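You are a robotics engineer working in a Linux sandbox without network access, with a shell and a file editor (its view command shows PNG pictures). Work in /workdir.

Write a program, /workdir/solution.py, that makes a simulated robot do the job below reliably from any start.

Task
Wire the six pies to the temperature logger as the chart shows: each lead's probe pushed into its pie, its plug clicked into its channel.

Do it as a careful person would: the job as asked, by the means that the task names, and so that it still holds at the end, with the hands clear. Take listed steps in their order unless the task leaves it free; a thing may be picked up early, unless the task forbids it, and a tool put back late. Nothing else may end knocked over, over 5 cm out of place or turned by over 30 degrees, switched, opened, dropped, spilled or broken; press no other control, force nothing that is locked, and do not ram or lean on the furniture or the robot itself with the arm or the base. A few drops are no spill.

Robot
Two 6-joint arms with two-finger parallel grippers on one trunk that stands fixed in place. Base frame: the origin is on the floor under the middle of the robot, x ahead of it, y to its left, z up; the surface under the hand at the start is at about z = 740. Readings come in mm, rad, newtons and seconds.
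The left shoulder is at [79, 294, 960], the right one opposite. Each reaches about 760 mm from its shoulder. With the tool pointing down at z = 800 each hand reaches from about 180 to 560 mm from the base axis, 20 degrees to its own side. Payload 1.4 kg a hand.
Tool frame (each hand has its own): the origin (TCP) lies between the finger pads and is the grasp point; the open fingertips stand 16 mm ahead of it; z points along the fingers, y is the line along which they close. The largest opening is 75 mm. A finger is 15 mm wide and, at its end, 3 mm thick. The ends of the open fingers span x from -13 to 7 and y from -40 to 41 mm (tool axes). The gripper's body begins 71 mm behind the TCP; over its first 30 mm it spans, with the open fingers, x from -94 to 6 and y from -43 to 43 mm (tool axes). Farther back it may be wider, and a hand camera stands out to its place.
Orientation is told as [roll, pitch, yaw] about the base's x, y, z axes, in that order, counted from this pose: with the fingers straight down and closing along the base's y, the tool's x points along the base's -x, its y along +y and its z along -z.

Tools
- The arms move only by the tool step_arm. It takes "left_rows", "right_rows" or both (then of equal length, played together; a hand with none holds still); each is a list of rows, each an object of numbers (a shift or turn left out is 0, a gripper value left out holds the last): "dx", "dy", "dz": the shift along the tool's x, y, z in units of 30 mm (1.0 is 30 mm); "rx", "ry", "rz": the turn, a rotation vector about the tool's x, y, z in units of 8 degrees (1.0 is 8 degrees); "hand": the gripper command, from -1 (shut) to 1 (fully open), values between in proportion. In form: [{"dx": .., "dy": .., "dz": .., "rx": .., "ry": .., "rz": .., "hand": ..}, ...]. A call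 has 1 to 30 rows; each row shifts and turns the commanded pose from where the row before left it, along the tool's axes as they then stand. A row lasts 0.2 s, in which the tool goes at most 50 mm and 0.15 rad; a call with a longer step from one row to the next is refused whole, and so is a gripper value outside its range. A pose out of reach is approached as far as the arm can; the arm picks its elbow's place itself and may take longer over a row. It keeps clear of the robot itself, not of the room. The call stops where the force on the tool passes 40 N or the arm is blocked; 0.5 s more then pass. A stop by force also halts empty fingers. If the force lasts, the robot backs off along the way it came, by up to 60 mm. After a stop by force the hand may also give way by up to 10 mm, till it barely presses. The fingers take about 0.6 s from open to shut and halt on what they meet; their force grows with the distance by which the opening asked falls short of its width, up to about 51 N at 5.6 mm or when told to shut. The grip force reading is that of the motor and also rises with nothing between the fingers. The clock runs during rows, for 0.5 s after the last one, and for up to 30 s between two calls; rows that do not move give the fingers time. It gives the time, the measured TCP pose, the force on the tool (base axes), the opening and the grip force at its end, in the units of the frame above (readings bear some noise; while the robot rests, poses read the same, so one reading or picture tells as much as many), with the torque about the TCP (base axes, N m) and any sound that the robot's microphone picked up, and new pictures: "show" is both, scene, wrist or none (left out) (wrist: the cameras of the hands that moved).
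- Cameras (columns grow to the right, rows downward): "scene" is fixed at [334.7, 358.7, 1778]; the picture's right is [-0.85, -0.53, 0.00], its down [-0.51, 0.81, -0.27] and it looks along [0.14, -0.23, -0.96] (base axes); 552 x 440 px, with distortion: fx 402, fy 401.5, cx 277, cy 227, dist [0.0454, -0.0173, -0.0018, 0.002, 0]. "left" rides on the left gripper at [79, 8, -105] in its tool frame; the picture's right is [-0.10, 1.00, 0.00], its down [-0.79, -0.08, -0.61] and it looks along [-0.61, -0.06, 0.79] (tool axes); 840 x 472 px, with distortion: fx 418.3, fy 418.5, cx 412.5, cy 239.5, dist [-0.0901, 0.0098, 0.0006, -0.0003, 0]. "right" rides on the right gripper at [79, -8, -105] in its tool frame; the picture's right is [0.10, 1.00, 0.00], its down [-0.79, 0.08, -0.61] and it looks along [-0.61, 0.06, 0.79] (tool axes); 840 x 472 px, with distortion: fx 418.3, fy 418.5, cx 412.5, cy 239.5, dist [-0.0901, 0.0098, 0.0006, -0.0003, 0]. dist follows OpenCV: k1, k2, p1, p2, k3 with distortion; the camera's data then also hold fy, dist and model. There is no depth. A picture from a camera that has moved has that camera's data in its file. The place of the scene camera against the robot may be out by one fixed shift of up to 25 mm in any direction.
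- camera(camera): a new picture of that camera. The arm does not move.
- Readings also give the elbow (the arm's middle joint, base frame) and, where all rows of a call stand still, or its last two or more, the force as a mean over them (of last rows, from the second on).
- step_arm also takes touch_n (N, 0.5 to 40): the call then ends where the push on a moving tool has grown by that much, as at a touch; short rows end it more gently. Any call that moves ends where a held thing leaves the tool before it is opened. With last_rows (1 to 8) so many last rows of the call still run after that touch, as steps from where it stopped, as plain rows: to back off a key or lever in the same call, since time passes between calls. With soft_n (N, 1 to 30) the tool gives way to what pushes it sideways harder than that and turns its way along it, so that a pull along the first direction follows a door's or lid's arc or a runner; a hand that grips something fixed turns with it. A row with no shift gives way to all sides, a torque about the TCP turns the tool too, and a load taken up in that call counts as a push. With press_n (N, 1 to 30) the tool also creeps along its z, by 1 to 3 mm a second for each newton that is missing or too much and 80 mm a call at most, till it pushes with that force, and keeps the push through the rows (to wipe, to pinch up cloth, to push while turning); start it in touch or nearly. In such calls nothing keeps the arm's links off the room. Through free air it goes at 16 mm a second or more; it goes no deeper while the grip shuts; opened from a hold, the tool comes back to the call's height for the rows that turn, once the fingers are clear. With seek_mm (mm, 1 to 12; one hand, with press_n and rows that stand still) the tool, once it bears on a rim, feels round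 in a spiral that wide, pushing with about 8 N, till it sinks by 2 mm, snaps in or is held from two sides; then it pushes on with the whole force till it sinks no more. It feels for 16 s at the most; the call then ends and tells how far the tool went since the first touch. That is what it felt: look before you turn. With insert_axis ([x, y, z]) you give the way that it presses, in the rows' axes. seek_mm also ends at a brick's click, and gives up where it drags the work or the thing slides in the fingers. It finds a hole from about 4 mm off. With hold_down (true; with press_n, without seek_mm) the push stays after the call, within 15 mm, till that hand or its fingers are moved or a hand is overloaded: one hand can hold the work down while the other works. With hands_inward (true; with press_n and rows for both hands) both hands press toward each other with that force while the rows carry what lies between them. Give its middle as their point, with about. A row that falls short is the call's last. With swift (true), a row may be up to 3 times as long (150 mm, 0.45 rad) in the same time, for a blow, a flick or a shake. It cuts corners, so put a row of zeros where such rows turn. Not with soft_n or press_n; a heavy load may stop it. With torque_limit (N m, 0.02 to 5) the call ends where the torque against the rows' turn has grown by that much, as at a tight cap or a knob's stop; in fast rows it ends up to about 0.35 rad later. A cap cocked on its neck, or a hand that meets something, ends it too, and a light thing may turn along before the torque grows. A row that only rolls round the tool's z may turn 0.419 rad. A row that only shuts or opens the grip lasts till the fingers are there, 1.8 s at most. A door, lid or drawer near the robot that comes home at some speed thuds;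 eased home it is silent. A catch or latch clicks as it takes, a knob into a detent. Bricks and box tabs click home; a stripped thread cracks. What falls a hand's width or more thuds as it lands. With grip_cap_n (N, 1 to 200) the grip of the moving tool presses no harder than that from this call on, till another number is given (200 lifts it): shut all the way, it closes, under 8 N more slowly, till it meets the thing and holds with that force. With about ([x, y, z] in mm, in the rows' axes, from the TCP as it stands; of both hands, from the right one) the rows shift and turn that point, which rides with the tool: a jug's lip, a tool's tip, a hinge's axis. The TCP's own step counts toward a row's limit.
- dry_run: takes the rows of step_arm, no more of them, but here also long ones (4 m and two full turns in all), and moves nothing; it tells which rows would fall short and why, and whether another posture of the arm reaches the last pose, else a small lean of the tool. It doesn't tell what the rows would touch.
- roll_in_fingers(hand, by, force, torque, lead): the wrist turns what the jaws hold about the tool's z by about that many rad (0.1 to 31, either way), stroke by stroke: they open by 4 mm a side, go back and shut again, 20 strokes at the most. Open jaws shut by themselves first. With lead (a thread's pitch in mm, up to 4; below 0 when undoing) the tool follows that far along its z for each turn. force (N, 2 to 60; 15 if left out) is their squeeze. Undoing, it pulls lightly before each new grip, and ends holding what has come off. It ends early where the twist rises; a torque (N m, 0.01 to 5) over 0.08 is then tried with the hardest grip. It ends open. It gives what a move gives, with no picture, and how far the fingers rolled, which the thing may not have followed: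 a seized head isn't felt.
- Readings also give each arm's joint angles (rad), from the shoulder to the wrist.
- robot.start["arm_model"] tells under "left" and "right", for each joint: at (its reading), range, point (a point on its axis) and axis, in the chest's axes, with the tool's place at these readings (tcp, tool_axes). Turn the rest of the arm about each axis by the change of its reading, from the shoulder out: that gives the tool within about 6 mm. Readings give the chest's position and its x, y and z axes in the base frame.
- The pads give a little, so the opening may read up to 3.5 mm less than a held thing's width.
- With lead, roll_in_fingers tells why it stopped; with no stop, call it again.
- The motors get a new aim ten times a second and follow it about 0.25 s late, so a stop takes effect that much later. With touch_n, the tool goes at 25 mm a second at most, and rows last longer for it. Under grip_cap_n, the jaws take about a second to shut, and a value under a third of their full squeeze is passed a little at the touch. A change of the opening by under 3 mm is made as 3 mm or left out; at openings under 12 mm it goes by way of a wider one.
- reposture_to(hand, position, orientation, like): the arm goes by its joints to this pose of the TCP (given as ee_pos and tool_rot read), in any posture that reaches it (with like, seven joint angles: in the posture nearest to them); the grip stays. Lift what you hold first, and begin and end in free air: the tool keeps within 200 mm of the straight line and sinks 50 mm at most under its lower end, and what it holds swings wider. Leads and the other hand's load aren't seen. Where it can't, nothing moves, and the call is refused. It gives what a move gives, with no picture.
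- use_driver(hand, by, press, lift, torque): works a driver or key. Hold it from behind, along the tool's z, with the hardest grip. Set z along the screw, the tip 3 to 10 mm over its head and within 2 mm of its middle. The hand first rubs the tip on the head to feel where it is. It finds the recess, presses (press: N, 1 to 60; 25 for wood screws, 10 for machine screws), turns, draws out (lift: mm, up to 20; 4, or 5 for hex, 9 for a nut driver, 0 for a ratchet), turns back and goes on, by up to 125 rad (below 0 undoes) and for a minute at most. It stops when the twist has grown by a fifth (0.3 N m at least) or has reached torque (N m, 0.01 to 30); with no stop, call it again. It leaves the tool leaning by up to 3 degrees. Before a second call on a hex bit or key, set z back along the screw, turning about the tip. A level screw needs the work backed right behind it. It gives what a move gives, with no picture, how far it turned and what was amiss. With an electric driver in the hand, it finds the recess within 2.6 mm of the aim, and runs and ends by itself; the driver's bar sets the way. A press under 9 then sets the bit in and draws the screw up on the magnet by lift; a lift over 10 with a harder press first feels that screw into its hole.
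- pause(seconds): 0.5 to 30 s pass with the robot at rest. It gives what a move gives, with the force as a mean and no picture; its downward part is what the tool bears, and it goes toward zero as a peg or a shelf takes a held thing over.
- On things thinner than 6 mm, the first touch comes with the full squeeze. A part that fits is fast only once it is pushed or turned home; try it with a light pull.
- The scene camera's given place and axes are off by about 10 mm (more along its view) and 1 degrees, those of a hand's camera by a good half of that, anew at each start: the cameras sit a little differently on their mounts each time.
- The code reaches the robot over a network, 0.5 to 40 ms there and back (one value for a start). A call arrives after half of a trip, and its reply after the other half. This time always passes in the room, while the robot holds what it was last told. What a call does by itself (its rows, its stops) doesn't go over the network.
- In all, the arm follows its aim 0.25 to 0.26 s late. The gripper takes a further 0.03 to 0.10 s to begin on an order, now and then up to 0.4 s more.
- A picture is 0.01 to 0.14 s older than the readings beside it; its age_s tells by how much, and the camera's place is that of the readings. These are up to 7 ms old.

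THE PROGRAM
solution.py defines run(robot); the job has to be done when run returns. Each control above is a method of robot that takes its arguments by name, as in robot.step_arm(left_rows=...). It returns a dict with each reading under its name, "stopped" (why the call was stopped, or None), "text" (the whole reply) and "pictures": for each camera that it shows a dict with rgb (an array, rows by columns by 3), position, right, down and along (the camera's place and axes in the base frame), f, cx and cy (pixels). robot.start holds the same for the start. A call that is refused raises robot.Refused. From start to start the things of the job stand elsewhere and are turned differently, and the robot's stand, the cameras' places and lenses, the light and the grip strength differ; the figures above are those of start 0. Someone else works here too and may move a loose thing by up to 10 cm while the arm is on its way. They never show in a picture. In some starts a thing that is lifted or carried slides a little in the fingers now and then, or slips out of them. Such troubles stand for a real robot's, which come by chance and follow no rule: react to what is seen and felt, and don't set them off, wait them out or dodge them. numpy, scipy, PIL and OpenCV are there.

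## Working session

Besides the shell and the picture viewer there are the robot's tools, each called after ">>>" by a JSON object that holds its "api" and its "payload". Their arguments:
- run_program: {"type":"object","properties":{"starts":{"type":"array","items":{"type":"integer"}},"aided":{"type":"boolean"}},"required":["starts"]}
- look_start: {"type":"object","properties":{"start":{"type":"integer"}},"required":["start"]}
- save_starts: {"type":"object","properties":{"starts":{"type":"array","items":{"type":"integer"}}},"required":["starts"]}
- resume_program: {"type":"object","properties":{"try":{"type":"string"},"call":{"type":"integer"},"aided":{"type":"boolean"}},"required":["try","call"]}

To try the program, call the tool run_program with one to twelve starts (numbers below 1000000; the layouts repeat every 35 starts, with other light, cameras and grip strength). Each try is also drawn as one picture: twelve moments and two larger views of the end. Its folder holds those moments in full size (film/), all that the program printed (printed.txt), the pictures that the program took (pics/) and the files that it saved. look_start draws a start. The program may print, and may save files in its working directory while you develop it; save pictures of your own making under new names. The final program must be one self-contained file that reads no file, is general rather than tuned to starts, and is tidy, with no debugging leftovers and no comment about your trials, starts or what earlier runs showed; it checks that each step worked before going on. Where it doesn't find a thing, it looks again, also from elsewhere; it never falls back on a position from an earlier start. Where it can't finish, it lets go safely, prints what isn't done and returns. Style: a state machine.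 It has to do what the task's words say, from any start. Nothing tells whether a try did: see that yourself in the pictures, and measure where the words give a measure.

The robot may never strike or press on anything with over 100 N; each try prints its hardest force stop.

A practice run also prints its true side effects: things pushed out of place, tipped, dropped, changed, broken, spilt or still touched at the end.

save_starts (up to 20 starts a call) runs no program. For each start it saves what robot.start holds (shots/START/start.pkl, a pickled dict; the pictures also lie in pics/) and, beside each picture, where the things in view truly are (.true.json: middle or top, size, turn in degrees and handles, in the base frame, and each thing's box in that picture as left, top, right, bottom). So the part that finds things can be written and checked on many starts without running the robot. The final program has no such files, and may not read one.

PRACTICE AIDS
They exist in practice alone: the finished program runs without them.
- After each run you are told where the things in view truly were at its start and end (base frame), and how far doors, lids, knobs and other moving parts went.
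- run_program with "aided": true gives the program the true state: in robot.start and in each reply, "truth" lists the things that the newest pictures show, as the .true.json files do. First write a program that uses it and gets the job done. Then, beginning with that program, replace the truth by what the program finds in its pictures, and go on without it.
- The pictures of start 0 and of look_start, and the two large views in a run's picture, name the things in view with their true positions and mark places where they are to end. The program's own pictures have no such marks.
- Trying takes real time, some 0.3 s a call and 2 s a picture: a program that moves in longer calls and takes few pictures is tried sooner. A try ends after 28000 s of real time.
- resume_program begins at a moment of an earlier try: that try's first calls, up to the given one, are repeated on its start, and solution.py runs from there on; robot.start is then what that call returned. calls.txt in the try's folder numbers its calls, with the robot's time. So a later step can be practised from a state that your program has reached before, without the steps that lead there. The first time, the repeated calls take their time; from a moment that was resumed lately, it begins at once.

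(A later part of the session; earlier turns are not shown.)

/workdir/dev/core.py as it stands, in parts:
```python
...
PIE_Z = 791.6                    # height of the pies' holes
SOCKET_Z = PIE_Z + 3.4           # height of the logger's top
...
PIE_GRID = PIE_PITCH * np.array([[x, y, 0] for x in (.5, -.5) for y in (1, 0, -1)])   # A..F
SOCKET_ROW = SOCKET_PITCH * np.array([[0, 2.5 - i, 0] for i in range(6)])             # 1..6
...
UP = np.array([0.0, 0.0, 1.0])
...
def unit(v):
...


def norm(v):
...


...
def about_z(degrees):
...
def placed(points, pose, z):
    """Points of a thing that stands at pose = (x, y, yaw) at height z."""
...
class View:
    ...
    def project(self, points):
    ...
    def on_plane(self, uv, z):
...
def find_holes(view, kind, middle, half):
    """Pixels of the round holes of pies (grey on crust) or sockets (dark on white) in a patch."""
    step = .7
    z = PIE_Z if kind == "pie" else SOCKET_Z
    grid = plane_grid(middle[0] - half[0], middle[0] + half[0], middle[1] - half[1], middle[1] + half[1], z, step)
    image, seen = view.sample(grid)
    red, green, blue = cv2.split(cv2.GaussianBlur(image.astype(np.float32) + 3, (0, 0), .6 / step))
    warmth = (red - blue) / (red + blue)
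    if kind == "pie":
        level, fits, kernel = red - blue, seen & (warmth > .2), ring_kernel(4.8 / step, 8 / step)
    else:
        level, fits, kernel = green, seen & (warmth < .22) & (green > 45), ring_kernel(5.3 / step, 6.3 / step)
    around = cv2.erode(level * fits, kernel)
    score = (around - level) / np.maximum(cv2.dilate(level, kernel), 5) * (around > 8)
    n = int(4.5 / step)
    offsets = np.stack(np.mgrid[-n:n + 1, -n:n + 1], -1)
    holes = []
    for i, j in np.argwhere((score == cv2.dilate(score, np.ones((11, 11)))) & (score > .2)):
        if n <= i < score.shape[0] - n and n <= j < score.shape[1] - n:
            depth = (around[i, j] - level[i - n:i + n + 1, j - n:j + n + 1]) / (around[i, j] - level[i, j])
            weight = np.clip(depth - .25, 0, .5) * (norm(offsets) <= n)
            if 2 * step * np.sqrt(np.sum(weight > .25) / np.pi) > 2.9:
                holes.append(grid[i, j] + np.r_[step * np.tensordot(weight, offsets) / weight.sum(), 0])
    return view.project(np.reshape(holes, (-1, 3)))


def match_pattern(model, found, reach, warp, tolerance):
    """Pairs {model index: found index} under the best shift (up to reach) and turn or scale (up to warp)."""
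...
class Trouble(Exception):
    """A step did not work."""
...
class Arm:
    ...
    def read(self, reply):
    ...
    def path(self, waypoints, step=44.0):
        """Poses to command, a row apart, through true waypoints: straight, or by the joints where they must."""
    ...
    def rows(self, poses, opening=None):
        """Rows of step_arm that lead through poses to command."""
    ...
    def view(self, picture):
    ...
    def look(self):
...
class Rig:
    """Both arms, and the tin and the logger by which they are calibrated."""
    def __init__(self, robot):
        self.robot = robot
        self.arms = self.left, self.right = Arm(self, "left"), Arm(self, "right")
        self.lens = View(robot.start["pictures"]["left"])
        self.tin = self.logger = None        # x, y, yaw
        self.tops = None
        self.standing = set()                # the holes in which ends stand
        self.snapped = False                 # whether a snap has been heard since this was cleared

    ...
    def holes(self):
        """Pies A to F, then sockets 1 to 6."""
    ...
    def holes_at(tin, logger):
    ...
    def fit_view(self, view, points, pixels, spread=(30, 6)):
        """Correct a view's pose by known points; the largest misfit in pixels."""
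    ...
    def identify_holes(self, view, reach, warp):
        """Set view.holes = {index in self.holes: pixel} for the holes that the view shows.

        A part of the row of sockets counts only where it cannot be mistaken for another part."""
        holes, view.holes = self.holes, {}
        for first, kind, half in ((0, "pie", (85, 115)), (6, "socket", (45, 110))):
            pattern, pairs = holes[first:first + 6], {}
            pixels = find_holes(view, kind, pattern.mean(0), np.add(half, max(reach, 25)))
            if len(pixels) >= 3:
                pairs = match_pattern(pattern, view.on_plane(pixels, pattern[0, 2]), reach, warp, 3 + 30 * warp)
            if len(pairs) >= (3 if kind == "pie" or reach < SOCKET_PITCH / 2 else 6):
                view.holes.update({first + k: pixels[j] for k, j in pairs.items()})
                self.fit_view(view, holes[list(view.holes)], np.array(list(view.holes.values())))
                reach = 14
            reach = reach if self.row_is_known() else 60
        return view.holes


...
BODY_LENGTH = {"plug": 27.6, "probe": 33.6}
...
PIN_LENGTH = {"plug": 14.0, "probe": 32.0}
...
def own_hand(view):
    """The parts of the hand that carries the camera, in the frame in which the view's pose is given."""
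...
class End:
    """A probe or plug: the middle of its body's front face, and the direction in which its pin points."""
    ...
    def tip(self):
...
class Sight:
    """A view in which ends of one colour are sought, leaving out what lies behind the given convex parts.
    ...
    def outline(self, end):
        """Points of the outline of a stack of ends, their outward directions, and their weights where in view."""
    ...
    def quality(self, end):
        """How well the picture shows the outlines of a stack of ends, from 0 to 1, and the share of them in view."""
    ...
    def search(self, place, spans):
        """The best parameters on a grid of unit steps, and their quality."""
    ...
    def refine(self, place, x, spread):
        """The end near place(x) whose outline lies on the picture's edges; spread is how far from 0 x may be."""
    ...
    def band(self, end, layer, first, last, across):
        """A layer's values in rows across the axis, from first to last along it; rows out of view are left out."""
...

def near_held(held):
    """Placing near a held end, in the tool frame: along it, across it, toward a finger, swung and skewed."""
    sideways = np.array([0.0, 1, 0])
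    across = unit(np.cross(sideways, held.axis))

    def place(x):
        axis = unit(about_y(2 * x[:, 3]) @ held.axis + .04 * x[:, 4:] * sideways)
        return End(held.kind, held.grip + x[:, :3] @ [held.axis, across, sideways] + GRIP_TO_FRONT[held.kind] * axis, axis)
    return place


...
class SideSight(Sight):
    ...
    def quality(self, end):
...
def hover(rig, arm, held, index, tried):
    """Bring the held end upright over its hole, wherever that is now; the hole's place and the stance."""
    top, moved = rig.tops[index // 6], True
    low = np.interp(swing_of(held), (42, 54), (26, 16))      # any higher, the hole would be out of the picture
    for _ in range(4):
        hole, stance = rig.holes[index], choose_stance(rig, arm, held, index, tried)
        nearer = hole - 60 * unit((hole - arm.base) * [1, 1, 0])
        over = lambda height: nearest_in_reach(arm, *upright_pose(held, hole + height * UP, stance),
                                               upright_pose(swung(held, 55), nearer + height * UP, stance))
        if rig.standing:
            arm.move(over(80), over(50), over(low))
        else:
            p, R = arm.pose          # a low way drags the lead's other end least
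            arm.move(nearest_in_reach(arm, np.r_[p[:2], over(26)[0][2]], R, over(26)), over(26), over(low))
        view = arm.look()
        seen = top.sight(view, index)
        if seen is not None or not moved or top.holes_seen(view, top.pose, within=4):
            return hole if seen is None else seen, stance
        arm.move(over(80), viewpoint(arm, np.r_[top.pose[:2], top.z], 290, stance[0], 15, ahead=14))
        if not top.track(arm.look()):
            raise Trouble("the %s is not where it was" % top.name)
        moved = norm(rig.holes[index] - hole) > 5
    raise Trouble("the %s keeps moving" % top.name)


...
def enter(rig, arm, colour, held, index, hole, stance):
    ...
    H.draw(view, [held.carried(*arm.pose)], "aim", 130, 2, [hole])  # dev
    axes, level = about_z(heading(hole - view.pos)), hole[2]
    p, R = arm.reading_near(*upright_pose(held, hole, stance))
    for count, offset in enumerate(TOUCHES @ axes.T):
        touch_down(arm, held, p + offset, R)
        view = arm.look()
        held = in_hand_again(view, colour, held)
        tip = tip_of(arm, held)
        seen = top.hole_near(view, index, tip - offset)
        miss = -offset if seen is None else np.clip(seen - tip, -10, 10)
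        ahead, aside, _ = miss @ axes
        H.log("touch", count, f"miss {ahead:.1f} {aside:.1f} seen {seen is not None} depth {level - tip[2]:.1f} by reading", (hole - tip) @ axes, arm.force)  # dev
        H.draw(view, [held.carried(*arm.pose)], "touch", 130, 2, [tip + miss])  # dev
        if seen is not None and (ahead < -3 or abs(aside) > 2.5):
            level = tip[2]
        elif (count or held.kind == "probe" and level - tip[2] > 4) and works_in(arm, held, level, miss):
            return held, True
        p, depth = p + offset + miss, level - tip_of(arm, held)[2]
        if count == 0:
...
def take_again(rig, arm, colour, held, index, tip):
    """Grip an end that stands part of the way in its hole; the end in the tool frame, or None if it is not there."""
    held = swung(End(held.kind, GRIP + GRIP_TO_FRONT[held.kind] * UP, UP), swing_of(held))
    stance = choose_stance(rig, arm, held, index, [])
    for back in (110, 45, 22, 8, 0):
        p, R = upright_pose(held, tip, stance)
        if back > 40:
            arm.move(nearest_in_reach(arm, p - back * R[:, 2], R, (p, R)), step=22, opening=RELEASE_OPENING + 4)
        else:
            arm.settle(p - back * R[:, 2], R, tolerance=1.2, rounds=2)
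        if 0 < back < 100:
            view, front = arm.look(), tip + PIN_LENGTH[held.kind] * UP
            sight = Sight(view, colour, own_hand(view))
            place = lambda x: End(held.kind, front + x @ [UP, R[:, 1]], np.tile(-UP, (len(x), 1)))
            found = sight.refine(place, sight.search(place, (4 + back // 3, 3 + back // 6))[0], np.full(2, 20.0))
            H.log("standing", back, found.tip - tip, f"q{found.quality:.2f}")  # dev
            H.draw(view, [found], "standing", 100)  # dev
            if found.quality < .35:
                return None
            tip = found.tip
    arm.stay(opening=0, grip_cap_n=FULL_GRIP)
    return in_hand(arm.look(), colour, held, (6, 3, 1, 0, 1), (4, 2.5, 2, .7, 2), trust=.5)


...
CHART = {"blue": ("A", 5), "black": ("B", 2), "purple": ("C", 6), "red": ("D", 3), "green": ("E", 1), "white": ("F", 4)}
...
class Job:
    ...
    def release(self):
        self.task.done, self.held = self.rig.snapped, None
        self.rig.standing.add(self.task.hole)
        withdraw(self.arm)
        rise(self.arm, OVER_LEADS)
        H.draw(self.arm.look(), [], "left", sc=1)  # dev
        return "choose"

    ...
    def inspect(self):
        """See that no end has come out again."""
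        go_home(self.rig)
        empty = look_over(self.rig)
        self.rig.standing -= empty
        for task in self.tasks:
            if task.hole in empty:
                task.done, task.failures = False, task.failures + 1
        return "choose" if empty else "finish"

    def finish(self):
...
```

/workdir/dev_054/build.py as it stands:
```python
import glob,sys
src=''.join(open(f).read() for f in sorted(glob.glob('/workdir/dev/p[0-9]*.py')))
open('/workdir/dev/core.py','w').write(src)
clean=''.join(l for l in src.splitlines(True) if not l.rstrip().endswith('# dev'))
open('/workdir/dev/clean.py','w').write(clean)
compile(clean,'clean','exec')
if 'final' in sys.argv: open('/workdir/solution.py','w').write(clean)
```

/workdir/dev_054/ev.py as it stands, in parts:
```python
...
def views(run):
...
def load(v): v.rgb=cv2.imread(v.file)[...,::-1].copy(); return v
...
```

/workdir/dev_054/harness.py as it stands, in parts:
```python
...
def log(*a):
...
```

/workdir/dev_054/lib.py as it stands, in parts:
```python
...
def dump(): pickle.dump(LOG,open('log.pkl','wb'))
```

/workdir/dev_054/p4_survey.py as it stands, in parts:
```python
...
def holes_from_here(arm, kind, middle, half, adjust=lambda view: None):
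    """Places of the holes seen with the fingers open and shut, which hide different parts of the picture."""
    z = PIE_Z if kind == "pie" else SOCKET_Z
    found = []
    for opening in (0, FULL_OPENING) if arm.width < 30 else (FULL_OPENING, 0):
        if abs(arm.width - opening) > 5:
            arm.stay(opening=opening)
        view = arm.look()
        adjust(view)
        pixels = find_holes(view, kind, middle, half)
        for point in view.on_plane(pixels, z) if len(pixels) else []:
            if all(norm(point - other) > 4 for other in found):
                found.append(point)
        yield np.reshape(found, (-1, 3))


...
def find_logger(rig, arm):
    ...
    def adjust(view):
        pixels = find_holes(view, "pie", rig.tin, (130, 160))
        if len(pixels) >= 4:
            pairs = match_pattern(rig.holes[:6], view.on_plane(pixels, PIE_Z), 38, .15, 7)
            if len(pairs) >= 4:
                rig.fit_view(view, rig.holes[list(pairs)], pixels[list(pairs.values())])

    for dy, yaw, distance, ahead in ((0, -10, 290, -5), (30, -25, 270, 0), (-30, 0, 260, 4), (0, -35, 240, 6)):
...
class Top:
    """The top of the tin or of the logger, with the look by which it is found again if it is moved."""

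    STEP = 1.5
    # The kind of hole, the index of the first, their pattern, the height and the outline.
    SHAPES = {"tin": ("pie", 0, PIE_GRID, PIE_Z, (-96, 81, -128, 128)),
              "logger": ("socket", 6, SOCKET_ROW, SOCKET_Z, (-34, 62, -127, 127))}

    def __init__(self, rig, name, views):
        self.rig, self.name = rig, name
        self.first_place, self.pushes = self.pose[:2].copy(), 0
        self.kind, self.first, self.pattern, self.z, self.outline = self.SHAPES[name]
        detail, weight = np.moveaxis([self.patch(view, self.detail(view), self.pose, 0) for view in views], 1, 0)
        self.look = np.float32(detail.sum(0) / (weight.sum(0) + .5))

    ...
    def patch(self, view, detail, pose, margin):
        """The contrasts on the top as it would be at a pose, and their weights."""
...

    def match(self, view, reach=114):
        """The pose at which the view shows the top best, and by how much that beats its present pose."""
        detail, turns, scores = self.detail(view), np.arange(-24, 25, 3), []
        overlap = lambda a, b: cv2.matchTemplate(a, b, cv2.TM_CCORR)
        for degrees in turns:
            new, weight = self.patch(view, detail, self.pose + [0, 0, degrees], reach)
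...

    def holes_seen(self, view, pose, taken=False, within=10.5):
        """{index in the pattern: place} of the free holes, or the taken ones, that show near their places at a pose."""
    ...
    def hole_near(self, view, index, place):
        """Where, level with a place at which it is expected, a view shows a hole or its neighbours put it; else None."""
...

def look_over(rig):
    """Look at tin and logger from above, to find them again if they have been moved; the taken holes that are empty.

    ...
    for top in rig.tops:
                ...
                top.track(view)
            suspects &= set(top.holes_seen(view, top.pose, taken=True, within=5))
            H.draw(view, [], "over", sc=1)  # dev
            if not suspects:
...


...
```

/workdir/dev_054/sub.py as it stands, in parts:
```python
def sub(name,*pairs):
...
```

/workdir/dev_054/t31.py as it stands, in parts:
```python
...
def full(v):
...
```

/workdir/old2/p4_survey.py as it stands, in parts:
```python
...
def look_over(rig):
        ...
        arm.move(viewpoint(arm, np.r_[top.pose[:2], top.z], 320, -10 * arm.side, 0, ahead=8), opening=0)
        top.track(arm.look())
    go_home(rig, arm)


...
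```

View /workdir/tmp/m.png

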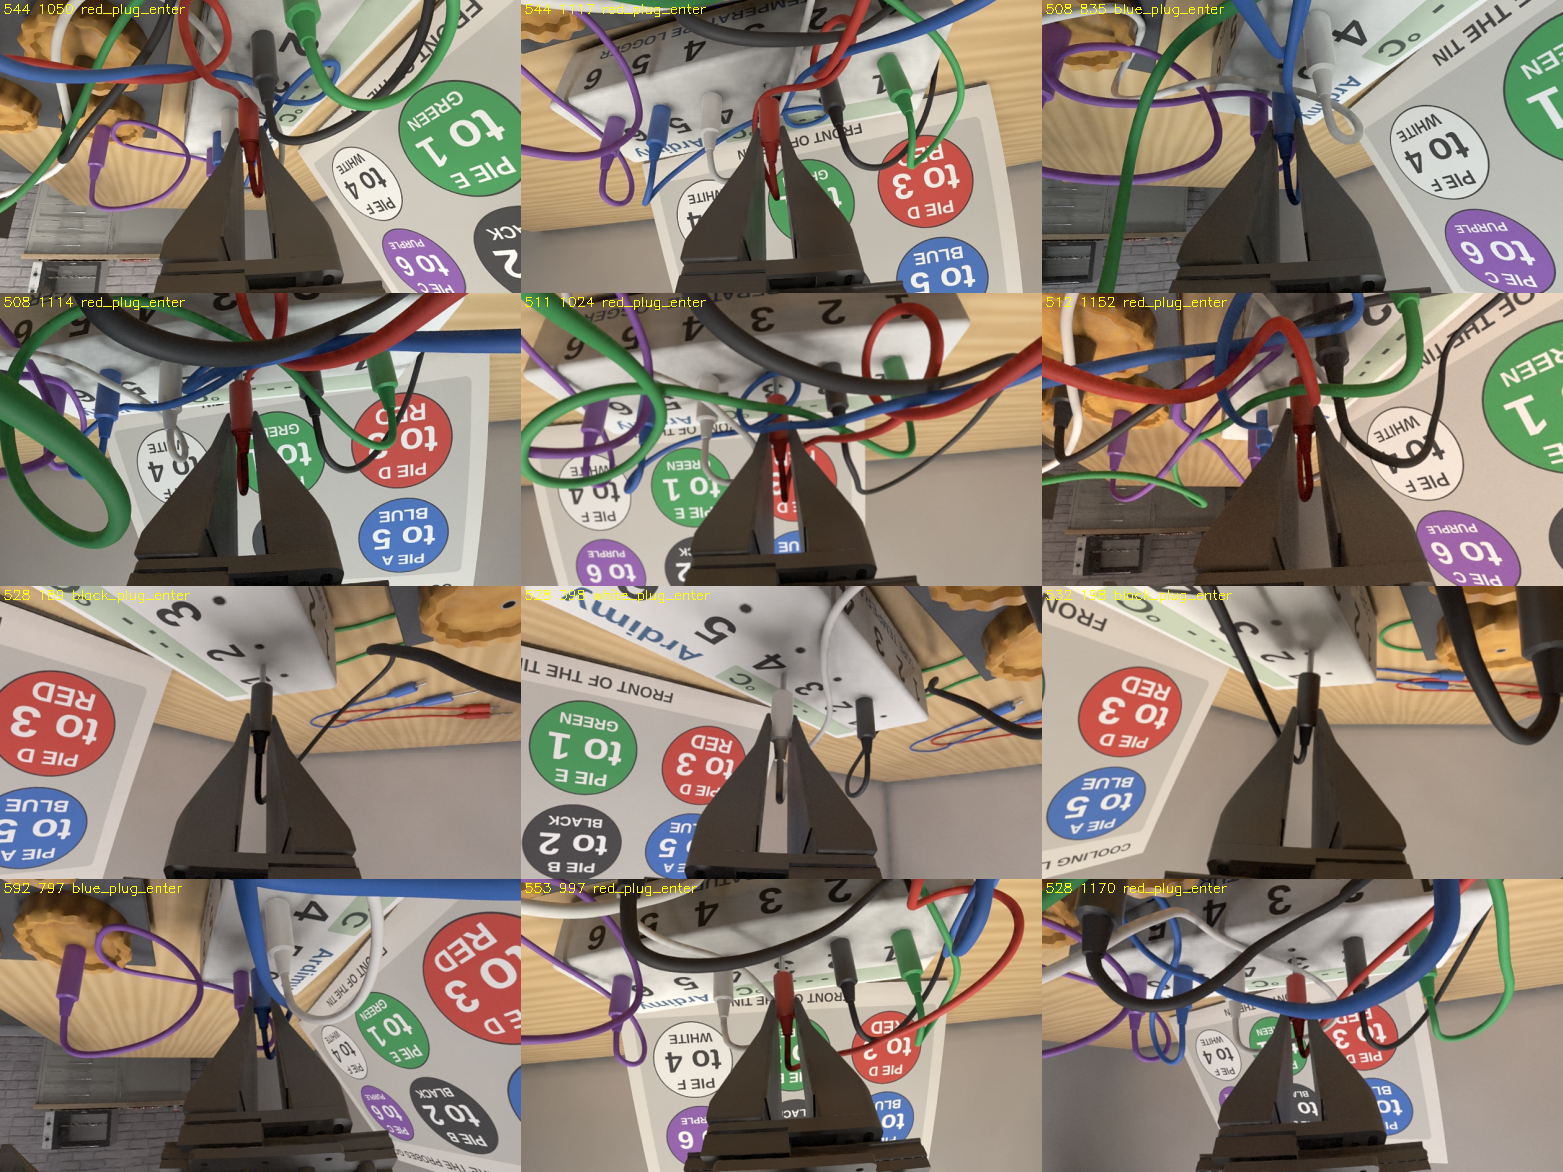

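```bash
cd /workdir && cat > tmp/a.py <<'E'
import sys; sys.path.insert(0,'dev')
from ev import *
for run,ns in (('054_start528',(183,185,189,392,394,398,1170)),('054_start532',(192,194,198,249))):
    for v in views(run):
        if v.n in ns:
            load(v); px=find_holes(v,'socket',v.logger,(100,130))
            P=(v.on_plane(px,SOCKET_Z)-np.r_[v.logger[:2],0])@about_z(v.logger[2]) if len(px) else []
            print(run,v.n,v.logger,[p[:2].round(0).tolist() for p in P], 'cam',((v.pos-np.r_[v.logger[:2],SOCKET_Z])@about_z(v.logger[2])).round(0))
E
python3 tmp/a.py; grep "match\|MOVED" runs/054_start528/log.txt | head; grep "match\|MOVED" runs/054_start525/log.txt | head -8;  grep "match\|MOVED" runs/054_start547/log.txt | head -8
```

```text
054_start528 183 [458.1 -25.6  -2. ] [[-6.0, 53.0], [-1.0, 89.0], [30.0, 15.0], [35.0, 26.0], [37.0, 38.0]] cam [-75. -56. 103.]
054_start528 185 [458.1 -25.6  -2. ] [[-12.0, 18.0], [-6.0, 54.0], [-0.0, 91.0], [32.0, 4.0], [35.0, -14.0], [36.0, 27.0], [38.0, 39.0]] cam [-78. -53.  78.]
054_start528 189 [458.1 -25.6  -2. ] [[-12.0, 15.0], [-7.0, 51.0], [-1.0, 87.0], [29.0, 13.0], [31.0, 2.0], [33.0, -16.0], [34.0, 24.0], [36.0, 36.0]] cam [-75. -44.  70.]
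054_start528 392 [458.1 -25.6  -2. ] [[-19.0, -19.0], [-13.0, 16.0], [-2.0, 88.0], [30.0, 3.0], [33.0, -15.0], [34.0, 25.0], [35.0, 37.0]] cam [-102. -102.  111.]
054_start528 394 [458.1 -25.6  -2. ] [[-51.0, -23.0], [-23.0, -55.0], [-18.0, -19.0], [-12.0, 17.0], [-1.0, 89.0], [20.0, 53.0], [33.0, -15.0], [36.0, 37.0]] cam [-103. -101.   94.]
054_start528 398 [458.1 -25.6  -2. ] [[-52.0, -26.0], [-24.0, -57.0], [-18.0, -22.0], [-13.0, 14.0], [-2.0, 85.0], [32.0, -18.0], [35.0, 34.0], [98.0, -85.0]] cam [-98. -96.  79.]
054_start528 1170 [444.8 -24.8 -11. ] [[-7.0, 14.0], [6.0, 18.0], [19.0, 18.0], [41.0, -9.0]] cam [-142.   40.   75.]
054_start532 192 [526.   94.5   2.5] [[-5.0, 82.0], [-5.0, 48.0], [-6.0, 14.0], [36.0, 6.0], [41.0, -10.0]] cam [-61. -83.  70.]
054_start532 194 [526.   94.5   2.5] [[-7.0, 79.0], [-7.0, 12.0], [34.0, 4.0], [38.0, -12.0]] cam [-64. -77.  56.]
054_start532 198 [526.   94.5   2.5] [[-6.0, 78.0], [-7.0, 12.0], [34.0, 4.0], [39.0, -12.0]] cam [-61. -72.  56.]
054_start532 249 [526.   94.5   2.5] [[-9.0, 85.0], [-8.0, 51.0], [33.0, 42.0], [33.0, 31.0], [33.0, 10.0], [38.0, -7.0]] cam [-132.   17.   76.]
[528 487] match logger [-12.1   0.8  -9. ] 0.58 here 0.17
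[528 487] MOVED logger [-13.3   0.8  -9. ] [3]
[1161 1056] match logger [ 8.8 68.6  0. ] 0.42 here 0.34
[1205 1095] match logger [-3.8 -3.8  0. ] 0.44 here 0.33
[1252 1142] match tin [-3.  0.  0.] 0.70 here 0.70
[1254 1144] match logger [0. 0. 0.] 0.50 here 0.50
[561 511] match logger [-15.1  35.9   6. ] 0.50 here 0.17
[561 511] MOVED logger [-15.1  35.9   6. ] []
[566 515] match logger [  5.9 -35.5   0. ] 0.53 here 0.48
[638 576] match logger [  4.3 -34.2   0. ] 0.48 here 0.43
[710 640] match logger [  5.8 -34.    0. ] 0.54 here 0.46
[798 721] match tin [0.  1.5 3. ] 0.73 here 0.72
[800 722] match logger [  5.8 -34.    0. ] 0.54 here 0.50
[850 771] match logger [  5.8 -34.    0. ] 0.50 here 0.44
[519 466] match tin [-1.5 -1.5  0. ] 0.78 here 0.78
[521 468] match logger [0. 3. 0.] 0.63 here 0.61
[954 862] match tin [ 2.1 84.   0. ] 0.58 here 0.56
[1032 933] match logger [ 76.5 -95.   18. ] 0.27 here 0.24
[1053 957] match tin [-3.  -1.5  0. ] 0.70 here 0.70
[1055 959] match logger [0. 0. 0.] 0.47 here 0.47
[1096 997] match logger [ 76.5 -95.   18. ] 0.28 here 0.26
[1117 1021] match tin [-1.5 -1.5  0. ] 0.69 here 0.69
```

```bash
cd /workdir && cat > dev/t73.py <<'E'
# standing plugs as landmarks: collect raw fits
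import sys; sys.path.insert(0,'dev')
from ev import *
import re,time
H.log=lambda *a:None
COL={5+ch:c for c,(p,ch) in CHART.items()}
def standing_end(view,colour,kind,place0,spans):
    sight=Sight(view,colour,own_hand(view)); side=unit(np.cross(place0-view.pos,UP))
    place=lambda x: End(kind,place0+x@[UP,side],np.tile(-UP,(len(x),1)))
    e=sight.refine(place,sight.search(place,spans)[0],np.full(2,20.))
    b=sight.band(e,sight.own,-BODY_LENGTH[kind]+2,-2,[-3,0,3]); e.fill=b.mean() if len(b) else 0
    q=lambda d:sight.quality(End(kind,(e.front+d)[None],e.axis[None]))[0][0]
    e.sharp=e.quality-max(q(3*UP),q(-3*UP))
    return e
def one(run):
    vs=views(run); out=[]; cks=sorted((int(f.split('/')[-1].split('_')[0]),f) for f in glob.glob(f'runs/{run}/ck/*plug_hover.pkl')); cnt={}
    for v in vs:
        if v.tag.endswith(('plug_hover','plug_enter')):
            f=[f for n,f in cks if n<=v.n][-1]; cnt[f]=cnt.get(f,0)+1
            if cnt[f]>4: continue
            job=pickle.load(open(f,'rb')); st=[k for k in job.rig.standing if k>5]
            if not st: continue
            load(v); holes=Rig.holes_at(v.tin,v.logger); t0=time.process_time()
            ends={k:standing_end(v,COL[k],'plug',holes[k],(9,11)) for k in st}
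            px=find_holes(v,'socket',v.logger,(100,130)); v.rgb=np.zeros((472,840,1),bool)[:,:,:0]
            out.append(dict(run=run,v=v,ends=ends,px=px,index=job.task.hole,dt=time.process_time()-t0))
    return out
if __name__=='__main__':
    from multiprocessing import Pool
    R=sum(Pool(2).map(one,[r[5:] for a in sys.argv[1:] for r in sorted(glob.glob(f'runs/{a}*'))]),[])
    pickle.dump(R,open('tmp/marks.pkl','wb')); print(len(R),np.mean([r['dt']/len(r['ends']) for r in R]))
E
time python3 dev/t73.py 054 046
cat > dev/t74.py <<'E'
import sys; sys.path.insert(0,'dev')
from ev import *
COL={5+ch:c for c,(p,ch) in CHART.items()}
R=pickle.load(open('tmp/marks.pkl','rb')); rows=[]
for r in R:
    v=r['v']; holes=Rig.holes_at(v.tin,v.logger)
    if not len(r['px']): continue
    P=v.on_plane(r['px'],SOCKET_Z); free=[k for k in range(6,12) if k not in r['ends']]
    seen={k:r['px'][norm(P-holes[k]).argmin()] for k in free if norm(P-holes[k]).min()<7}
    for k,e in r['ends'].items():
        nb=[j for j in seen if abs(j-k)==1]
        if not nb: continue
        sc=lambda p:norm(p-v.pos)/418
        ref=np.mean([(seen[j]-v.project(holes[j]))*sc(holes[j]) for j in nb],0)
        d=(v.project(e.front)-v.project(holes[k]))*sc(holes[k])-ref
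        rows.append((COL[k],d[0],d[1],e.quality,e.seen,e.fill,e.sharp))
for c in ('black','white','purple','green','blue'):
    A=np.array([r[1:] for r in rows if r[0]==c])
    for name,m in (('all',A[:,2]>-1),('q.45',(A[:,2]>.45)&(A[:,3]>.6)),('q.45 f.6',(A[:,2]>.45)&(A[:,3]>.6)&(A[:,4]>.6)),('q.45 sh.04',(A[:,2]>.45)&(A[:,3]>.6)&(A[:,5]>.04)),('q.35 sh.05',(A[:,2]>.35)&(A[:,3]>.5)&(A[:,5]>.05)),('q.6',(A[:,2]>.6)&(A[:,3]>.6))):
        B=A[m]
        if len(B): print(f'{c:7s}{name:11s}',len(B),'med',np.median(B[:,:2],0).round(2),'|d| 50/90/97',np.percentile(norm(B[:,:2]),[50,90,97]).round(1),'>2:',(norm(B[:,:2])>2).sum())
E
python3 dev/t74.py
```

```text
514 0.050270939544260686
black  all         315 med [ 0.  -0.2] |d| 50/90/97 [0.4 0.9 1.8] >2: 9
black  q.45        312 med [ 0.  -0.2] |d| 50/90/97 [0.4 0.9 1.8] >2: 9
black  q.45 f.6    305 med [ 0.  -0.2] |d| 50/90/97 [0.4 0.9 1.9] >2: 9
black  q.45 sh.04  307 med [ 0.  -0.2] |d| 50/90/97 [0.4 0.9 1.6] >2: 9
black  q.35 sh.05  306 med [ 0.  -0.2] |d| 50/90/97 [0.4 0.9 1.6] >2: 9
black  q.6         301 med [ 0.  -0.2] |d| 50/90/97 [0.4 0.9 1.6] >2: 9
white  all         268 med [-0.  -0.6] |d| 50/90/97 [ 3.  12.9 15.2] >2: 201
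white  q.45        16 med [-0.2 -1.6] |d| 50/90/97 [ 2.5  8.8 15. ] >2: 14
white  q.45 f.6    11 med [-0.8 -0.6] |d| 50/90/97 [ 2.5 13.1 15.5] >2: 9
white  q.45 sh.04  15 med [-0.2 -0.6] |d| 50/90/97 [ 2.5  9.6 15.1] >2: 13
white  q.35 sh.05  128 med [ 0.1 -2.4] |d| 50/90/97 [ 3.1 13.7 15.9] >2: 111
purple all         123 med [ 0.1 -0.4] |d| 50/90/97 [0.5 1.4 1.9] >2: 4
purple q.45        105 med [ 0.1 -0.4] |d| 50/90/97 [0.5 1.2 1.7] >2: 1
purple q.45 f.6    105 med [ 0.1 -0.4] |d| 50/90/97 [0.5 1.2 1.7] >2: 1
purple q.45 sh.04  103 med [ 0.1 -0.4] |d| 50/90/97 [0.5 1.2 1.7] >2: 1
purple q.35 sh.05  112 med [ 0.1 -0.4] |d| 50/90/97 [0.5 1.4 1.8] >2: 2
purple q.6         37 med [ 0.1 -0.4] |d| 50/90/97 [0.5 1.1 1.6] >2: 0
real	0m44.601s
user	1m14.009s
sys	0m12.212s
Traceback (most recent call last):
  File "/workdir/dev/t74.py", line 19, in <module>
    for name,m in (('all',A[:,2]>-1),('q.45',(A[:,2]>.45)&(A[:,3]>.6)),('q.45 f.6',(A[:,2]>.45)&(A[:,3]>.6)&(A[:,4]>.6)),('q.45 sh.04',(A[:,2]>.45)&(A[:,3]>.6)&(A[:,5]>.04)),('q.35 sh.05',(A[:,2]>.35)&(A[:,3]>.5)&(A[:,5]>.05)),('q.6',(A[:,2]>.6)&(A[:,3]>.6))):
                          ~^^^^^
IndexError: too many indices for array: array is 1-dimensional, but 2 were indexed
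```

```bash
cd /workdir && python3 - <<'E'
import sys,re; sys.path.insert(0,'/workdir/dev')
from sub import *
s=open('dev/p4_survey.py').read()
a=s.index('    def match(self, view, reach=114):'); b=s.index('def look_over(rig):')
s=s[:a]+'''    def matches(self, view, reach=114):
        """The present pose and then those at which the view shows the top best, each with its score."""
        detail, turns, scores = self.detail(view), np.arange(-24, 25, 3), []
        overlap = lambda a, b: cv2.matchTemplate(a, b, cv2.TM_CCORR)
        for degrees in turns:
            new, weight = self.patch(view, detail, self.pose + [0, 0, degrees], reach)
            energy = overlap(new ** 2, np.ones_like(self.look)) * (overlap(weight, self.look ** 2) + .3 * np.sum(self.look ** 2))
            scores.append(overlap(new, self.look) / np.sqrt(np.maximum(energy, 1)))
        scores, middle = np.array(scores), int(reach / self.STEP)
        yield self.pose, scores[len(turns) // 2, middle - 1:middle + 2, middle - 1:middle + 2].max()
        for _ in range(3):
            k, i, j = np.unravel_index(scores.argmax(), scores.shape)
            pose = self.pose + [0, 0, turns[k]]
            pose[:2] = placed(np.array([i - middle, j - middle, 0]) * self.STEP, pose, 0)[:2]
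            yield pose, scores[k, i, j]
            scores[:, max(i - 12, 0):i + 13, max(j - 12, 0):j + 13] = 0

    def is_taken(self, k):
        return self.first + k in self.rig.standing

    def holes_at(self, pose, found, taken=False, within=5.0):
        """{index in the pattern: place} of the free holes, or the taken ones, that were found near their places at a pose."""
        gaps = norm(found - placed(self.pattern, pose, self.z)[:, None])
        return {k: found[row.argmin()] for k, row in enumerate(gaps) if self.is_taken(k) == taken and np.any(row < within)}

    def shift_to(self, pose):
        return norm(placed(self.pattern, pose, 0) - placed(self.pattern, self.pose, 0)).max()

    def track(self, view):
        """Take note if a view from above shows that the top has been moved.

        It looks much the same when shifted by the holes' spacing, so the free and the taken holes have a say."""
        found = find_holes(view, self.kind, self.pose, (170, 220))

        def merit(pose, score):
            votes = len(self.holes_at(pose, found)) - len(self.holes_at(pose, found, taken=True))
            doubt = 0 if pose is self.pose else np.interp(self.shift_to(pose), (0, 25), (.06, .22))
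            H.log("match", self.name, pose - self.pose, f"{score:.2f} votes {votes} doubt {doubt:.2f}")  # dev
            return max(score, .22) + .07 * votes - doubt

        pose = max(self.matches(view), key=lambda match: merit(*match))[0]
        seen = self.holes_at(pose, found)
        indices, places = list(seen), np.reshape(list(seen.values()), (-1, 3))
        misfit = lambda x: np.r_[(placed(self.pattern[indices], pose + x, self.z) - places).ravel() / .5, x / [3, 3, 1]]
        pose = pose + least_squares(misfit, np.zeros(3), loss="soft_l1").x
        if self.shift_to(pose) > 7:
            H.log("MOVED", self.name, pose - self.pose, indices)  # dev
            setattr(self.rig, self.name, pose)

    def marks(self, view, holes):
        """Pairs of an index in the pattern and a ray on which that hole may lie: a free hole's, or a standing end's."""
        found = find_holes(view, self.kind, holes.mean(0), (100, 130))
        marks = [(norm(holes - place).argmin(), place) for place in found if norm(holes - place).min() < 26]
        marks = [(k, place) for k, place in marks if not self.is_taken(k)]
        for k in filter(self.is_taken, range(6)):
            colour = self.rig.standing[self.first + k]
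            if colour != "white":
                end = standing_end(view, colour, self.end_kind, holes[k], (9, 11))
                marks += [(k, end.front)] * int(end.quality > .45 and end.seen > .6)
        return [(k, unit(place - view.pos)) for k, place in marks]

    def sight(self, view, index, expected):
        """Where a hole is by a view's reckoning, even if only its neighbours show; None if they do not."""
        target = index - self.first
        around = (self.pattern - self.pattern[target]) @ about_z(self.pose[2]).T
        marks = self.marks(view, expected + around)

        def gaps(x, chosen):
            holes = expected + x[:3] + around @ about_z(x[3]).T - view.pos
            return np.reshape([np.cross(marks[m][1], holes[marks[m][0]]) for m in chosen], (-1, 3))

        def fit(chosen):
            prior = lambda x: np.r_[np.arcsinh(x[[0, 1, 3]] / [3.5, 3.5, 1.5]), x[2] / 2.5]     # it may have been moved
            return least_squares(lambda x: np.r_[gaps(x, chosen).ravel() / .6, prior(x)], np.zeros(4))

        every = range(len(marks))
        groups = {tuple(np.flatnonzero(norm(gaps(fit(set(pair)).x, every)) < 1.8))
                  for pair in itertools.combinations_with_replacement(every, 2)}
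        best, hole = 2.4, None
        for group in groups:
            result = fit(group)
            if 4 * len(group) - result.cost > best:
                best, hole = 4 * len(group) - result.cost, expected + result.x[:3]
                for ray in (marks[m][1] for m in group if marks[m][0] == target):
                    hole = view.pos + ray * (ray @ (hole - view.pos))
                self.told = [int(marks[m][0]) for m in group], result.x  # dev
        H.log("marks", target, [int(k) for k, _ in marks], *((self.told + (f"merit {best:.1f}",)) if hole is not None else ()))  # dev
        return hole


'''+s[b:]
open('dev/p4_survey.py','w').write(s)
sub('p4','''    # The kind of hole, the index of the first, their pattern, the height and the outline.
    SHAPES = {"tin": ("pie", 0, PIE_GRID, PIE_Z, (-96, 81, -128, 128)),
              "logger": ("socket", 6, SOCKET_ROW, SOCKET_Z, (-34, 62, -127, 127))}''',
'''    # The kinds of hole and of end, the index of the first hole, their pattern, the height and the outline.
    SHAPES = {"tin": ("pie", "probe", 0, PIE_GRID, PIE_Z, (-96, 81, -128, 128)),
              "logger": ("socket", "plug", 6, SOCKET_ROW, SOCKET_Z, (-34, 62, -127, 127))}''',
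'self.kind, self.first, self.pattern','self.kind, self.end_kind, self.first, self.pattern',
'''            suspects &= set(top.holes_seen(view, top.pose, taken=True, within=5))
''','''            suspects &= set(top.holes_at(top.pose, find_holes(view, top.kind, top.pose, (100, 130)), taken=True))
''',
'''    z = PIE_Z if kind == "pie" else SOCKET_Z
    found = []
''','''    found = []
''',
'''        pixels = find_holes(view, kind, middle, half)
        for point in view.on_plane(pixels, z) if len(pixels) else []:
''','''        for point in find_holes(view, kind, middle, half):
''',
'''        pixels = find_holes(view, "pie", rig.tin, (130, 160))
        if len(pixels) >= 4:
            pairs = match_pattern(rig.holes[:6], view.on_plane(pixels, PIE_Z), 38, .15, 7)
            if len(pairs) >= 4:
                rig.fit_view(view, rig.holes[list(pairs)], pixels[list(pairs.values())])
''','''        found = find_holes(view, "pie", rig.tin, (130, 160))
        pairs = match_pattern(rig.holes[:6], found, 38, .15, 7)
        if len(pairs) >= 4:
            rig.fit_view(view, rig.holes[list(pairs)], view.project(found[list(pairs.values())]))
''')
sub('p1','''    """Pixels of the round holes of pies''','''    """Places of the round holes of pies''','return view.project(np.reshape(holes, (-1, 3)))','return np.reshape(holes, (-1, 3))')
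sub('p2','''            pattern, pairs = holes[first:first + 6], {}
            pixels = find_holes(view, kind, pattern.mean(0), np.add(half, max(reach, 25)))
            if len(pixels) >= 3:
                pairs = match_pattern(pattern, view.on_plane(pixels, pattern[0, 2]), reach, warp, 3 + 30 * warp)
''','''            pattern = holes[first:first + 6]
            found = find_holes(view, kind, pattern.mean(0), np.add(half, max(reach, 25)))
            pairs = match_pattern(pattern, found, reach, warp, 3 + 30 * warp)
''','{first + k: pixels[j] for k, j in pairs.items()}','{first + k: view.project(found[j]) for k, j in pairs.items()}',
'self.standing = set()                # the holes in which ends stand','self.standing = {}                   # hole: colour of the end that stands in it')
sub('p3','''def near_held(held):''','''def standing_end(view, colour, kind, front, spans):
    """An upright end, sought within spans above or below a place and to its side."""
    sight, sideways = Sight(view, colour, own_hand(view)), unit(np.cross(front - view.pos, UP))
    place = lambda x: End(kind, front + x @ [UP, sideways], np.tile(-UP, (len(x), 1)))
    return sight.refine(place, sight.search(place, spans)[0], np.full(2, 20.0))


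def near_held(held):''')
sub('p7','''            view, front = arm.look(), tip + PIN_LENGTH[held.kind] * UP
            sight = Sight(view, colour, own_hand(view))
            place = lambda x: End(held.kind, front + x @ [UP, R[:, 1]], np.tile(-UP, (len(x), 1)))
            found = sight.refine(place, sight.search(place, (4 + back // 3, 3 + back // 6))[0], np.full(2, 20.0))
''','''            view, spans = arm.look(), (4 + back // 3, 3 + back // 6)
            found = standing_end(view, colour, held.kind, tip + PIN_LENGTH[held.kind] * UP, spans)
''',
'''        view = arm.look()
        seen = top.sight(view, index)
        if seen is not None or not moved or top.holes_seen(view, top.pose, within=4):
            return hole if seen is None else seen, stance
''','''        seen = top.sight(arm.look(), index, hole)
        if not moved or seen is not None and norm(seen - hole) < 8:
            return hole if seen is None else seen, stance
''',
'''        if not top.track(arm.look()):
            raise Trouble("the %s is not where it was" % top.name)
''','''        top.track(arm.look())
''',
'top.sight(view, index)\n    hole =','top.sight(view, index, hole)\n    hole =',
'''        seen = top.hole_near(view, index, tip - offset)
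        miss = -offset if seen is None else np.clip(seen - tip, -10, 10)
''','''        seen = top.sight(view, index, tip - offset)
        miss = -offset if seen is None else np.clip(view.on_plane(view.project(seen), tip[2]) - tip, -10, 10)
''')
sub('p8','self.rig.standing.add(self.task.hole)','self.rig.standing[self.task.hole] = self.task.colour',
'''        self.rig.standing -= empty
''','','''                task.done, task.failures = False, task.failures + 1
''','''                task.done, task.failures = False, task.failures + 1
                del self.rig.standing[task.hole]
''')
E
python3 dev/build.py; cat >> dev/harness.py <<'E'

def upgrade(job):
    if isinstance(job.rig.standing,set): job.rig.standing={t.hole:t.colour for t in job.tasks if t.hole in job.rig.standing}
    for top in job.rig.tops:
        top.end_kind='probe' if top.name=='tin' else 'plug'
        if not hasattr(top,'pushes'): top.first_place,top.pushes=top.pose[:2].copy(),0
    return job
E
cat > dev/t75.py <<'E'
# replay Top.sight over hover/enter views; leave-target-out check
import sys; sys.path.insert(0,'dev')
from ev import *
import time
H.log=lambda *a:None
def one(run):
    vs=views(run); out=[]; cks=sorted((int(f.split('/')[-1].split('_')[0]),f) for f in glob.glob(f'runs/{run}/ck/*_hover.pkl')); cnt={}; last={}
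    for v in vs:
        if v.tag.endswith(('_hover','_enter')) and v.pos[2]<960:
            f=[f for n,f in cks if n<=v.n][-1]; cnt[f]=cnt.get(f,0)+1
            if cnt[f]>6: continue
            job=H.upgrade(pickle.load(open(f,'rb'))); rig=job.rig; rig.tin,rig.logger=v.tin,v.logger; i=job.task.hole; top=rig.tops[i//6]
            load(v); t0=time.process_time(); ex=last.get((f,tuple(top.pose)),rig.holes[i])
            M=top.marks(v,ex+rig.holes[top.first:top.first+6]-rig.holes[i]); top.marks=lambda *a:M
            s=top.sight(v,i,ex); told=getattr(top,'told',None); dt=time.process_time()-t0; d=None; told2=None
            if s is not None: last[f,tuple(top.pose)]=s
            if s is not None and i-top.first in told[0]:
                top.marks=lambda *a:[m for m in M if m[0]!=i-top.first]; s2=top.sight(v,i,rig.holes[i])
                if s2 is not None: d=(v.project(s2)-v.project(s))*norm(s-v.pos)/418; told2=top.told
            out.append((run,v.n,v.tag,None if s is None else s-rig.holes[i],told,d,told2,dt,[m[0] for m in M],i-top.first)); del v.rgb
    return out
if __name__=='__main__':
    from multiprocessing import Pool
    R=sum(Pool(2).map(one,[r[5:] for a in sys.argv[1:] for r in sorted(glob.glob(f'runs/{a}*'))]),[])
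    pickle.dump(R,open('tmp/sight.pkl','wb'))
    print(len(R),'cpu',np.percentile([r[7] for r in R],[50,99]))
    for name in sorted({r[2][:-6] for r in R}):
        Q=[r for r in R if r[2][:-6]==name]; D=np.array([r[5] for r in Q if r[5] is not None])
        print(f'{name:13s}',len(Q),'none',sum(r[3] is None for r in Q),'direct',sum(r[3] is not None and r[9] in r[4][0] for r in Q),'far',sum(r[3] is not None and norm(r[3])>8 for r in Q),'loo',len(D),np.median(D,0).round(2),np.percentile(norm(D),[50,90,98]).round(1))
E
time python3 dev/t75.py 054 046
```

```text
1341 cpu [0.1 0.3]
black_plug    121 none 0 direct 82 far 9 loo 80 [-0.1  0. ] [0.2 4.9 5.4]
black_probe   101 none 0 direct 97 far 0 loo 97 [-0.  0.] [0.2 0.5 0.9]
blue_plug     124 none 44 direct 59 far 0 loo 48 [ 0.1 -0.3] [0.4 1.7 2. ]
blue_probe    109 none 2 direct 83 far 0 loo 83 [ 0.3 -0.1] [0.5 1.1 1.5]
green_plug    130 none 33 direct 73 far 6 loo 73 [-0.1 -0.3] [0.4 0.7 1. ]
green_probe   116 none 0 direct 101 far 0 loo 89 [ 0.2 -0.1] [0.5 1.2 2.2]
purple_plug   97 none 0 direct 69 far 0 loo 69 [-0.  -0.1] [0.2 0.5 1.1]
purple_probe  105 none 0 direct 88 far 0 loo 88 [-0. -0.] [0.4 0.8 1.7]
red_plug      110 none 1 direct 49 far 1 loo 48 [-0.1 -0.2] [0.3 0.8 1.6]
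red_probe     102 none 0 direct 87 far 5 loo 87 [0.2 0.1] [0.4 1.3 2.6]
white_plug    104 none 0 direct 80 far 13 loo 80 [-0.  -0.1] [0.2 0.5 1. ]
white_probe   122 none 0 direct 105 far 6 loo 105 [-0.1  0.1] [ 0.3  1.1 14. ]
real	1m48.899s
user	3m5.243s
sys	0m23.432s
```

```bash
cd /workdir && python3 - <<'E'
import sys; sys.path.insert(0,'dev')
from ev import *
R=pickle.load(open('tmp/sight.pkl','rb'))
from itertools import groupby
for key,g in groupby([r for r in R if r[3] is None],key=lambda r:(r[0],r[2][:-6])): print('none',*key,[(r[1],[int(k) for k in r[8]]) for r in g][:5])
for key,g in groupby([r for r in R if r[3] is not None and (norm(r[3])>8 or r[5] is not None and norm(r[5])>2.2)],key=lambda r:(r[0],r[2][:-6])):
    print(*key)
    for r in list(g)[:4]: print('    ',r[1],r[3],r[4][0],r[4][1],'loo',r[5],r[6] and r[6][0])
E
```

```text
none 054_start525 green_plug [(564, []), (569, []), (571, []), (575, []), (580, [])]
none 054_start525 blue_plug [(1296, []), (1301, []), (1303, []), (1307, []), (1312, [])]
none 054_start528 blue_plug [(992, []), (997, []), (1007, [])]
none 054_start532 blue_plug [(1120, [4])]
none 054_start536 blue_plug [(852, [])]
none 054_start547 blue_plug [(890, [4])]
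none 054_start556 blue_plug [(941, []), (946, [])]
none 054_start557 blue_plug [(829, [])]
none 054_start592 blue_plug [(814, [])]
none 046_start491 blue_plug [(839, [])]
none 046_start492 blue_plug [(817, []), (821, []), (826, []), (831, [])]
none 046_start493 blue_plug [(930, [])]
none 046_start494 blue_plug [(889, [])]
none 046_start497 blue_probe [(907, []), (912, [])]
none 046_start508 blue_plug [(840, []), (845, []), (851, []), (956, [])]
none 046_start511 blue_plug [(841, [])]
none 046_start512 blue_plug [(934, [])]
none 046_start512 red_plug [(1148, [])]
none 046_start519 blue_plug [(813, []), (817, []), (822, []), (827, [])]
054_start525 green_plug
     559 [-15.5  -1.   -3.1] [2, 4, 1, 5] [-15.5  -1.   -3.1   4.8] loo None None
054_start528 black_plug
     183 [-5.8 -0.  -0.6] [1, 0] [-5.5  0.  -0.4 -7.9] loo [-5.   2.3] [0]
     185 [-6.9 -0.7  0.9] [2, 1, 0] [-1.1 -0.7  1.5 -8.4] loo [-4.6  1.8] [0]
     189 [-7.2 -2.8  0.1] [2, 1, 0] [-0.3 -2.1 -0.7 -8.6] loo [-4.6  1.8] [0]
     194 [-7.9 -2.1  0.4] [2, 1, 0] [-0.7  0.6  0.3 -8.6] loo [-4.6  1.6] [0]
054_start528 white_plug
     392 [-18.6  -0.6   0. ] [3, 2, 0, 1] [-18.5  -0.6   0.1  -8.6] loo [-0.1  0.5] [2, 0, 1]
     394 [-18.2  -0.8   0.3] [4, 3, 2, 0, 1] [ 0.3 -0.3  0.3 -8.5] loo [-0.  -0.1] [4, 2, 0, 1]
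     398 [-18.   -2.6  -0.6] [4, 3, 2, 0, 1] [ 0.2 -1.8 -0.9 -8.7] loo [-0. -0.] [4, 2, 0, 1]
     403 [-18.   -1.9  -0.6] [4, 3, 2, 0, 1] [-0.   0.6 -0.2 -8.6] loo [-0.1 -0.1] [4, 2, 0, 1]
054_start528 green_probe
     839 [-0.9 -0.  -0.3] [4, 1, 2] [ 0.9  0.7 -0.   0.1] loo [ 2.6 -0.4] [1, 2]
054_start528 red_probe
     1081 [-0.7 -0.2 -0.4] [3, 0, 1] [-0.2  0.2  0.5 -0. ] loo [ 2.3 -0.6] [0, 1, 2]
054_start532 black_plug
     268 [-5.1 -3.7 -5.7] [0, 1, 2, 3] [-1.5 -0.6 -1.5  1.2] loo [-0.4  0.2] [0, 2, 3]
054_start532 purple_probe
     795 [-1.6 -1.1  0.5] [4, 0, 2] [-1.  -0.7 -0.7 -0.7] loo [ 2.1 -0.8] [4, 0]
054_start544 green_plug
     656 [-11.2  -2.1  -1. ] [0, 2, 4, 1, 5] [-11.2  -2.2  -1.    2.5] loo [-0.   0.2] [2, 4, 1, 5]
     658 [-10.5  -2.7  -1.3] [0, 1, 5] [ 0.6 -0.6 -0.4  2.3] loo [-0.  -0.1] [1, 5]
     662 [-11.   -2.4  -1.4] [0, 1, 5] [-0.5  0.3 -0.2  2.4] loo [ 0.1 -0.3] [1, 5]
     667 [-11.4  -1.6  -1.2] [0, 1, 5] [-0.6  0.4  0.3  2.3] loo [-0.8  0.3] [1, 5]
054_start544 red_plug
     1034 [-7.3 -3.6 -2.6] [1, 4, 5] [-7.3 -3.6 -2.6  2.5] loo None None
054_start557 red_plug
     1003 [ 3.  -1.2 -5.6] [2, 1] [ 2.6 -0.4 -3.4  1.1] loo [-2.2  2.6] [1]
054_start592 red_probe
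     884 [-1.8 -0.7  0.3] [3, 0, 4] [-1.  -0.5  0.7 -0.9] loo [2.3 0.9] [0, 4]
     886 [-2.  -1.9  0.5] [3, 4] [-0.3 -1.2  0.1 -0.3] loo [2.4 0.8] [0, 4]
     890 [-1.6 -1.1  0.2] [3, 4] [ 0.3  0.8 -0.3 -0.2] loo [2.6 0.9] [0, 4]
     895 [-2.3 -1.   0.3] [3, 4] [-0.6  0.1  0.1 -0. ] loo [3.  1.3] [0, 4]
046_start493 black_plug
     192 [-7.6 -1.  -1.6] [1, 0] [-7.4 -1.  -1.4 -8.1] loo [-5.3  2.1] [0]
     194 [-8.1 -1.2 -0.8] [2, 1, 0] [-0.4 -0.2  0.8 -8.6] loo [-5.   1.6] [0]
     198 [-7.3 -3.4 -1.5] [2, 1, 0] [ 0.8 -2.2 -0.7 -8.8] loo [-4.8  1.6] [0]
     203 [-8.1 -2.7 -1.7] [2, 1, 0] [-0.7  0.6 -0.2 -8.8] loo [-4.9  1.5] [0]
046_start493 green_probe
     769 [-5.2  0.1 -2. ] [4, 1] [-0.4 -0.6 -1.9 -2.5] loo [-1.   2.7] [1]
046_start493 red_probe
     996 [-7.8  5.1  1.5] [3, 0, 1, 2] [-7.9  4.9  1.8  0.2] loo [-0.   0.9] [0, 1, 2]
     998 [-8.5  3.1 -0.1] [3, 0, 1] [-0.7 -1.9 -1.7  0.6] loo [ 0.9 -0.5] [0, 1]
     1002 [-9.2  3.3 -0.7] [3, 0, 1] [-0.5  0.3 -0.7  0.5] loo [ 1.2 -0.4] [0, 1]
     1007 [-10.3   3.9  -0.9] [3, 0, 1, 2] [-0.8  0.8 -0.4  0.8] loo [ 1.9 -0.3] [0, 1, 2]
046_start494 green_plug
     635 [-22.3  -7.   -0.3] [0, 2, 4, 5] [-22.2  -7.   -0.3   6.2] loo [ 0.4 -0.2] [2, 4, 5]
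046_start497 white_probe
     273 [22.6  2.5 -1. ] [3, 4, 5, 0, 2] [22.5  2.4 -1.1  9.4] loo [-0.  -0.3] [3, 4, 0, 2]
     275 [22.3  4.   0. ] [4, 5, 2] [-0.3  1.4  1.   9.7] loo [11.4 -9.2] [4]
     279 [23.1  3.5  0.7] [4, 2] [ 0.9 -0.5  0.7  9.9] loo None None
     287 [21.3  4.7  0.4] [4, 5, 2] [-1.8  1.3 -0.2  9.6] loo [11.1 -8.6] [4]
```

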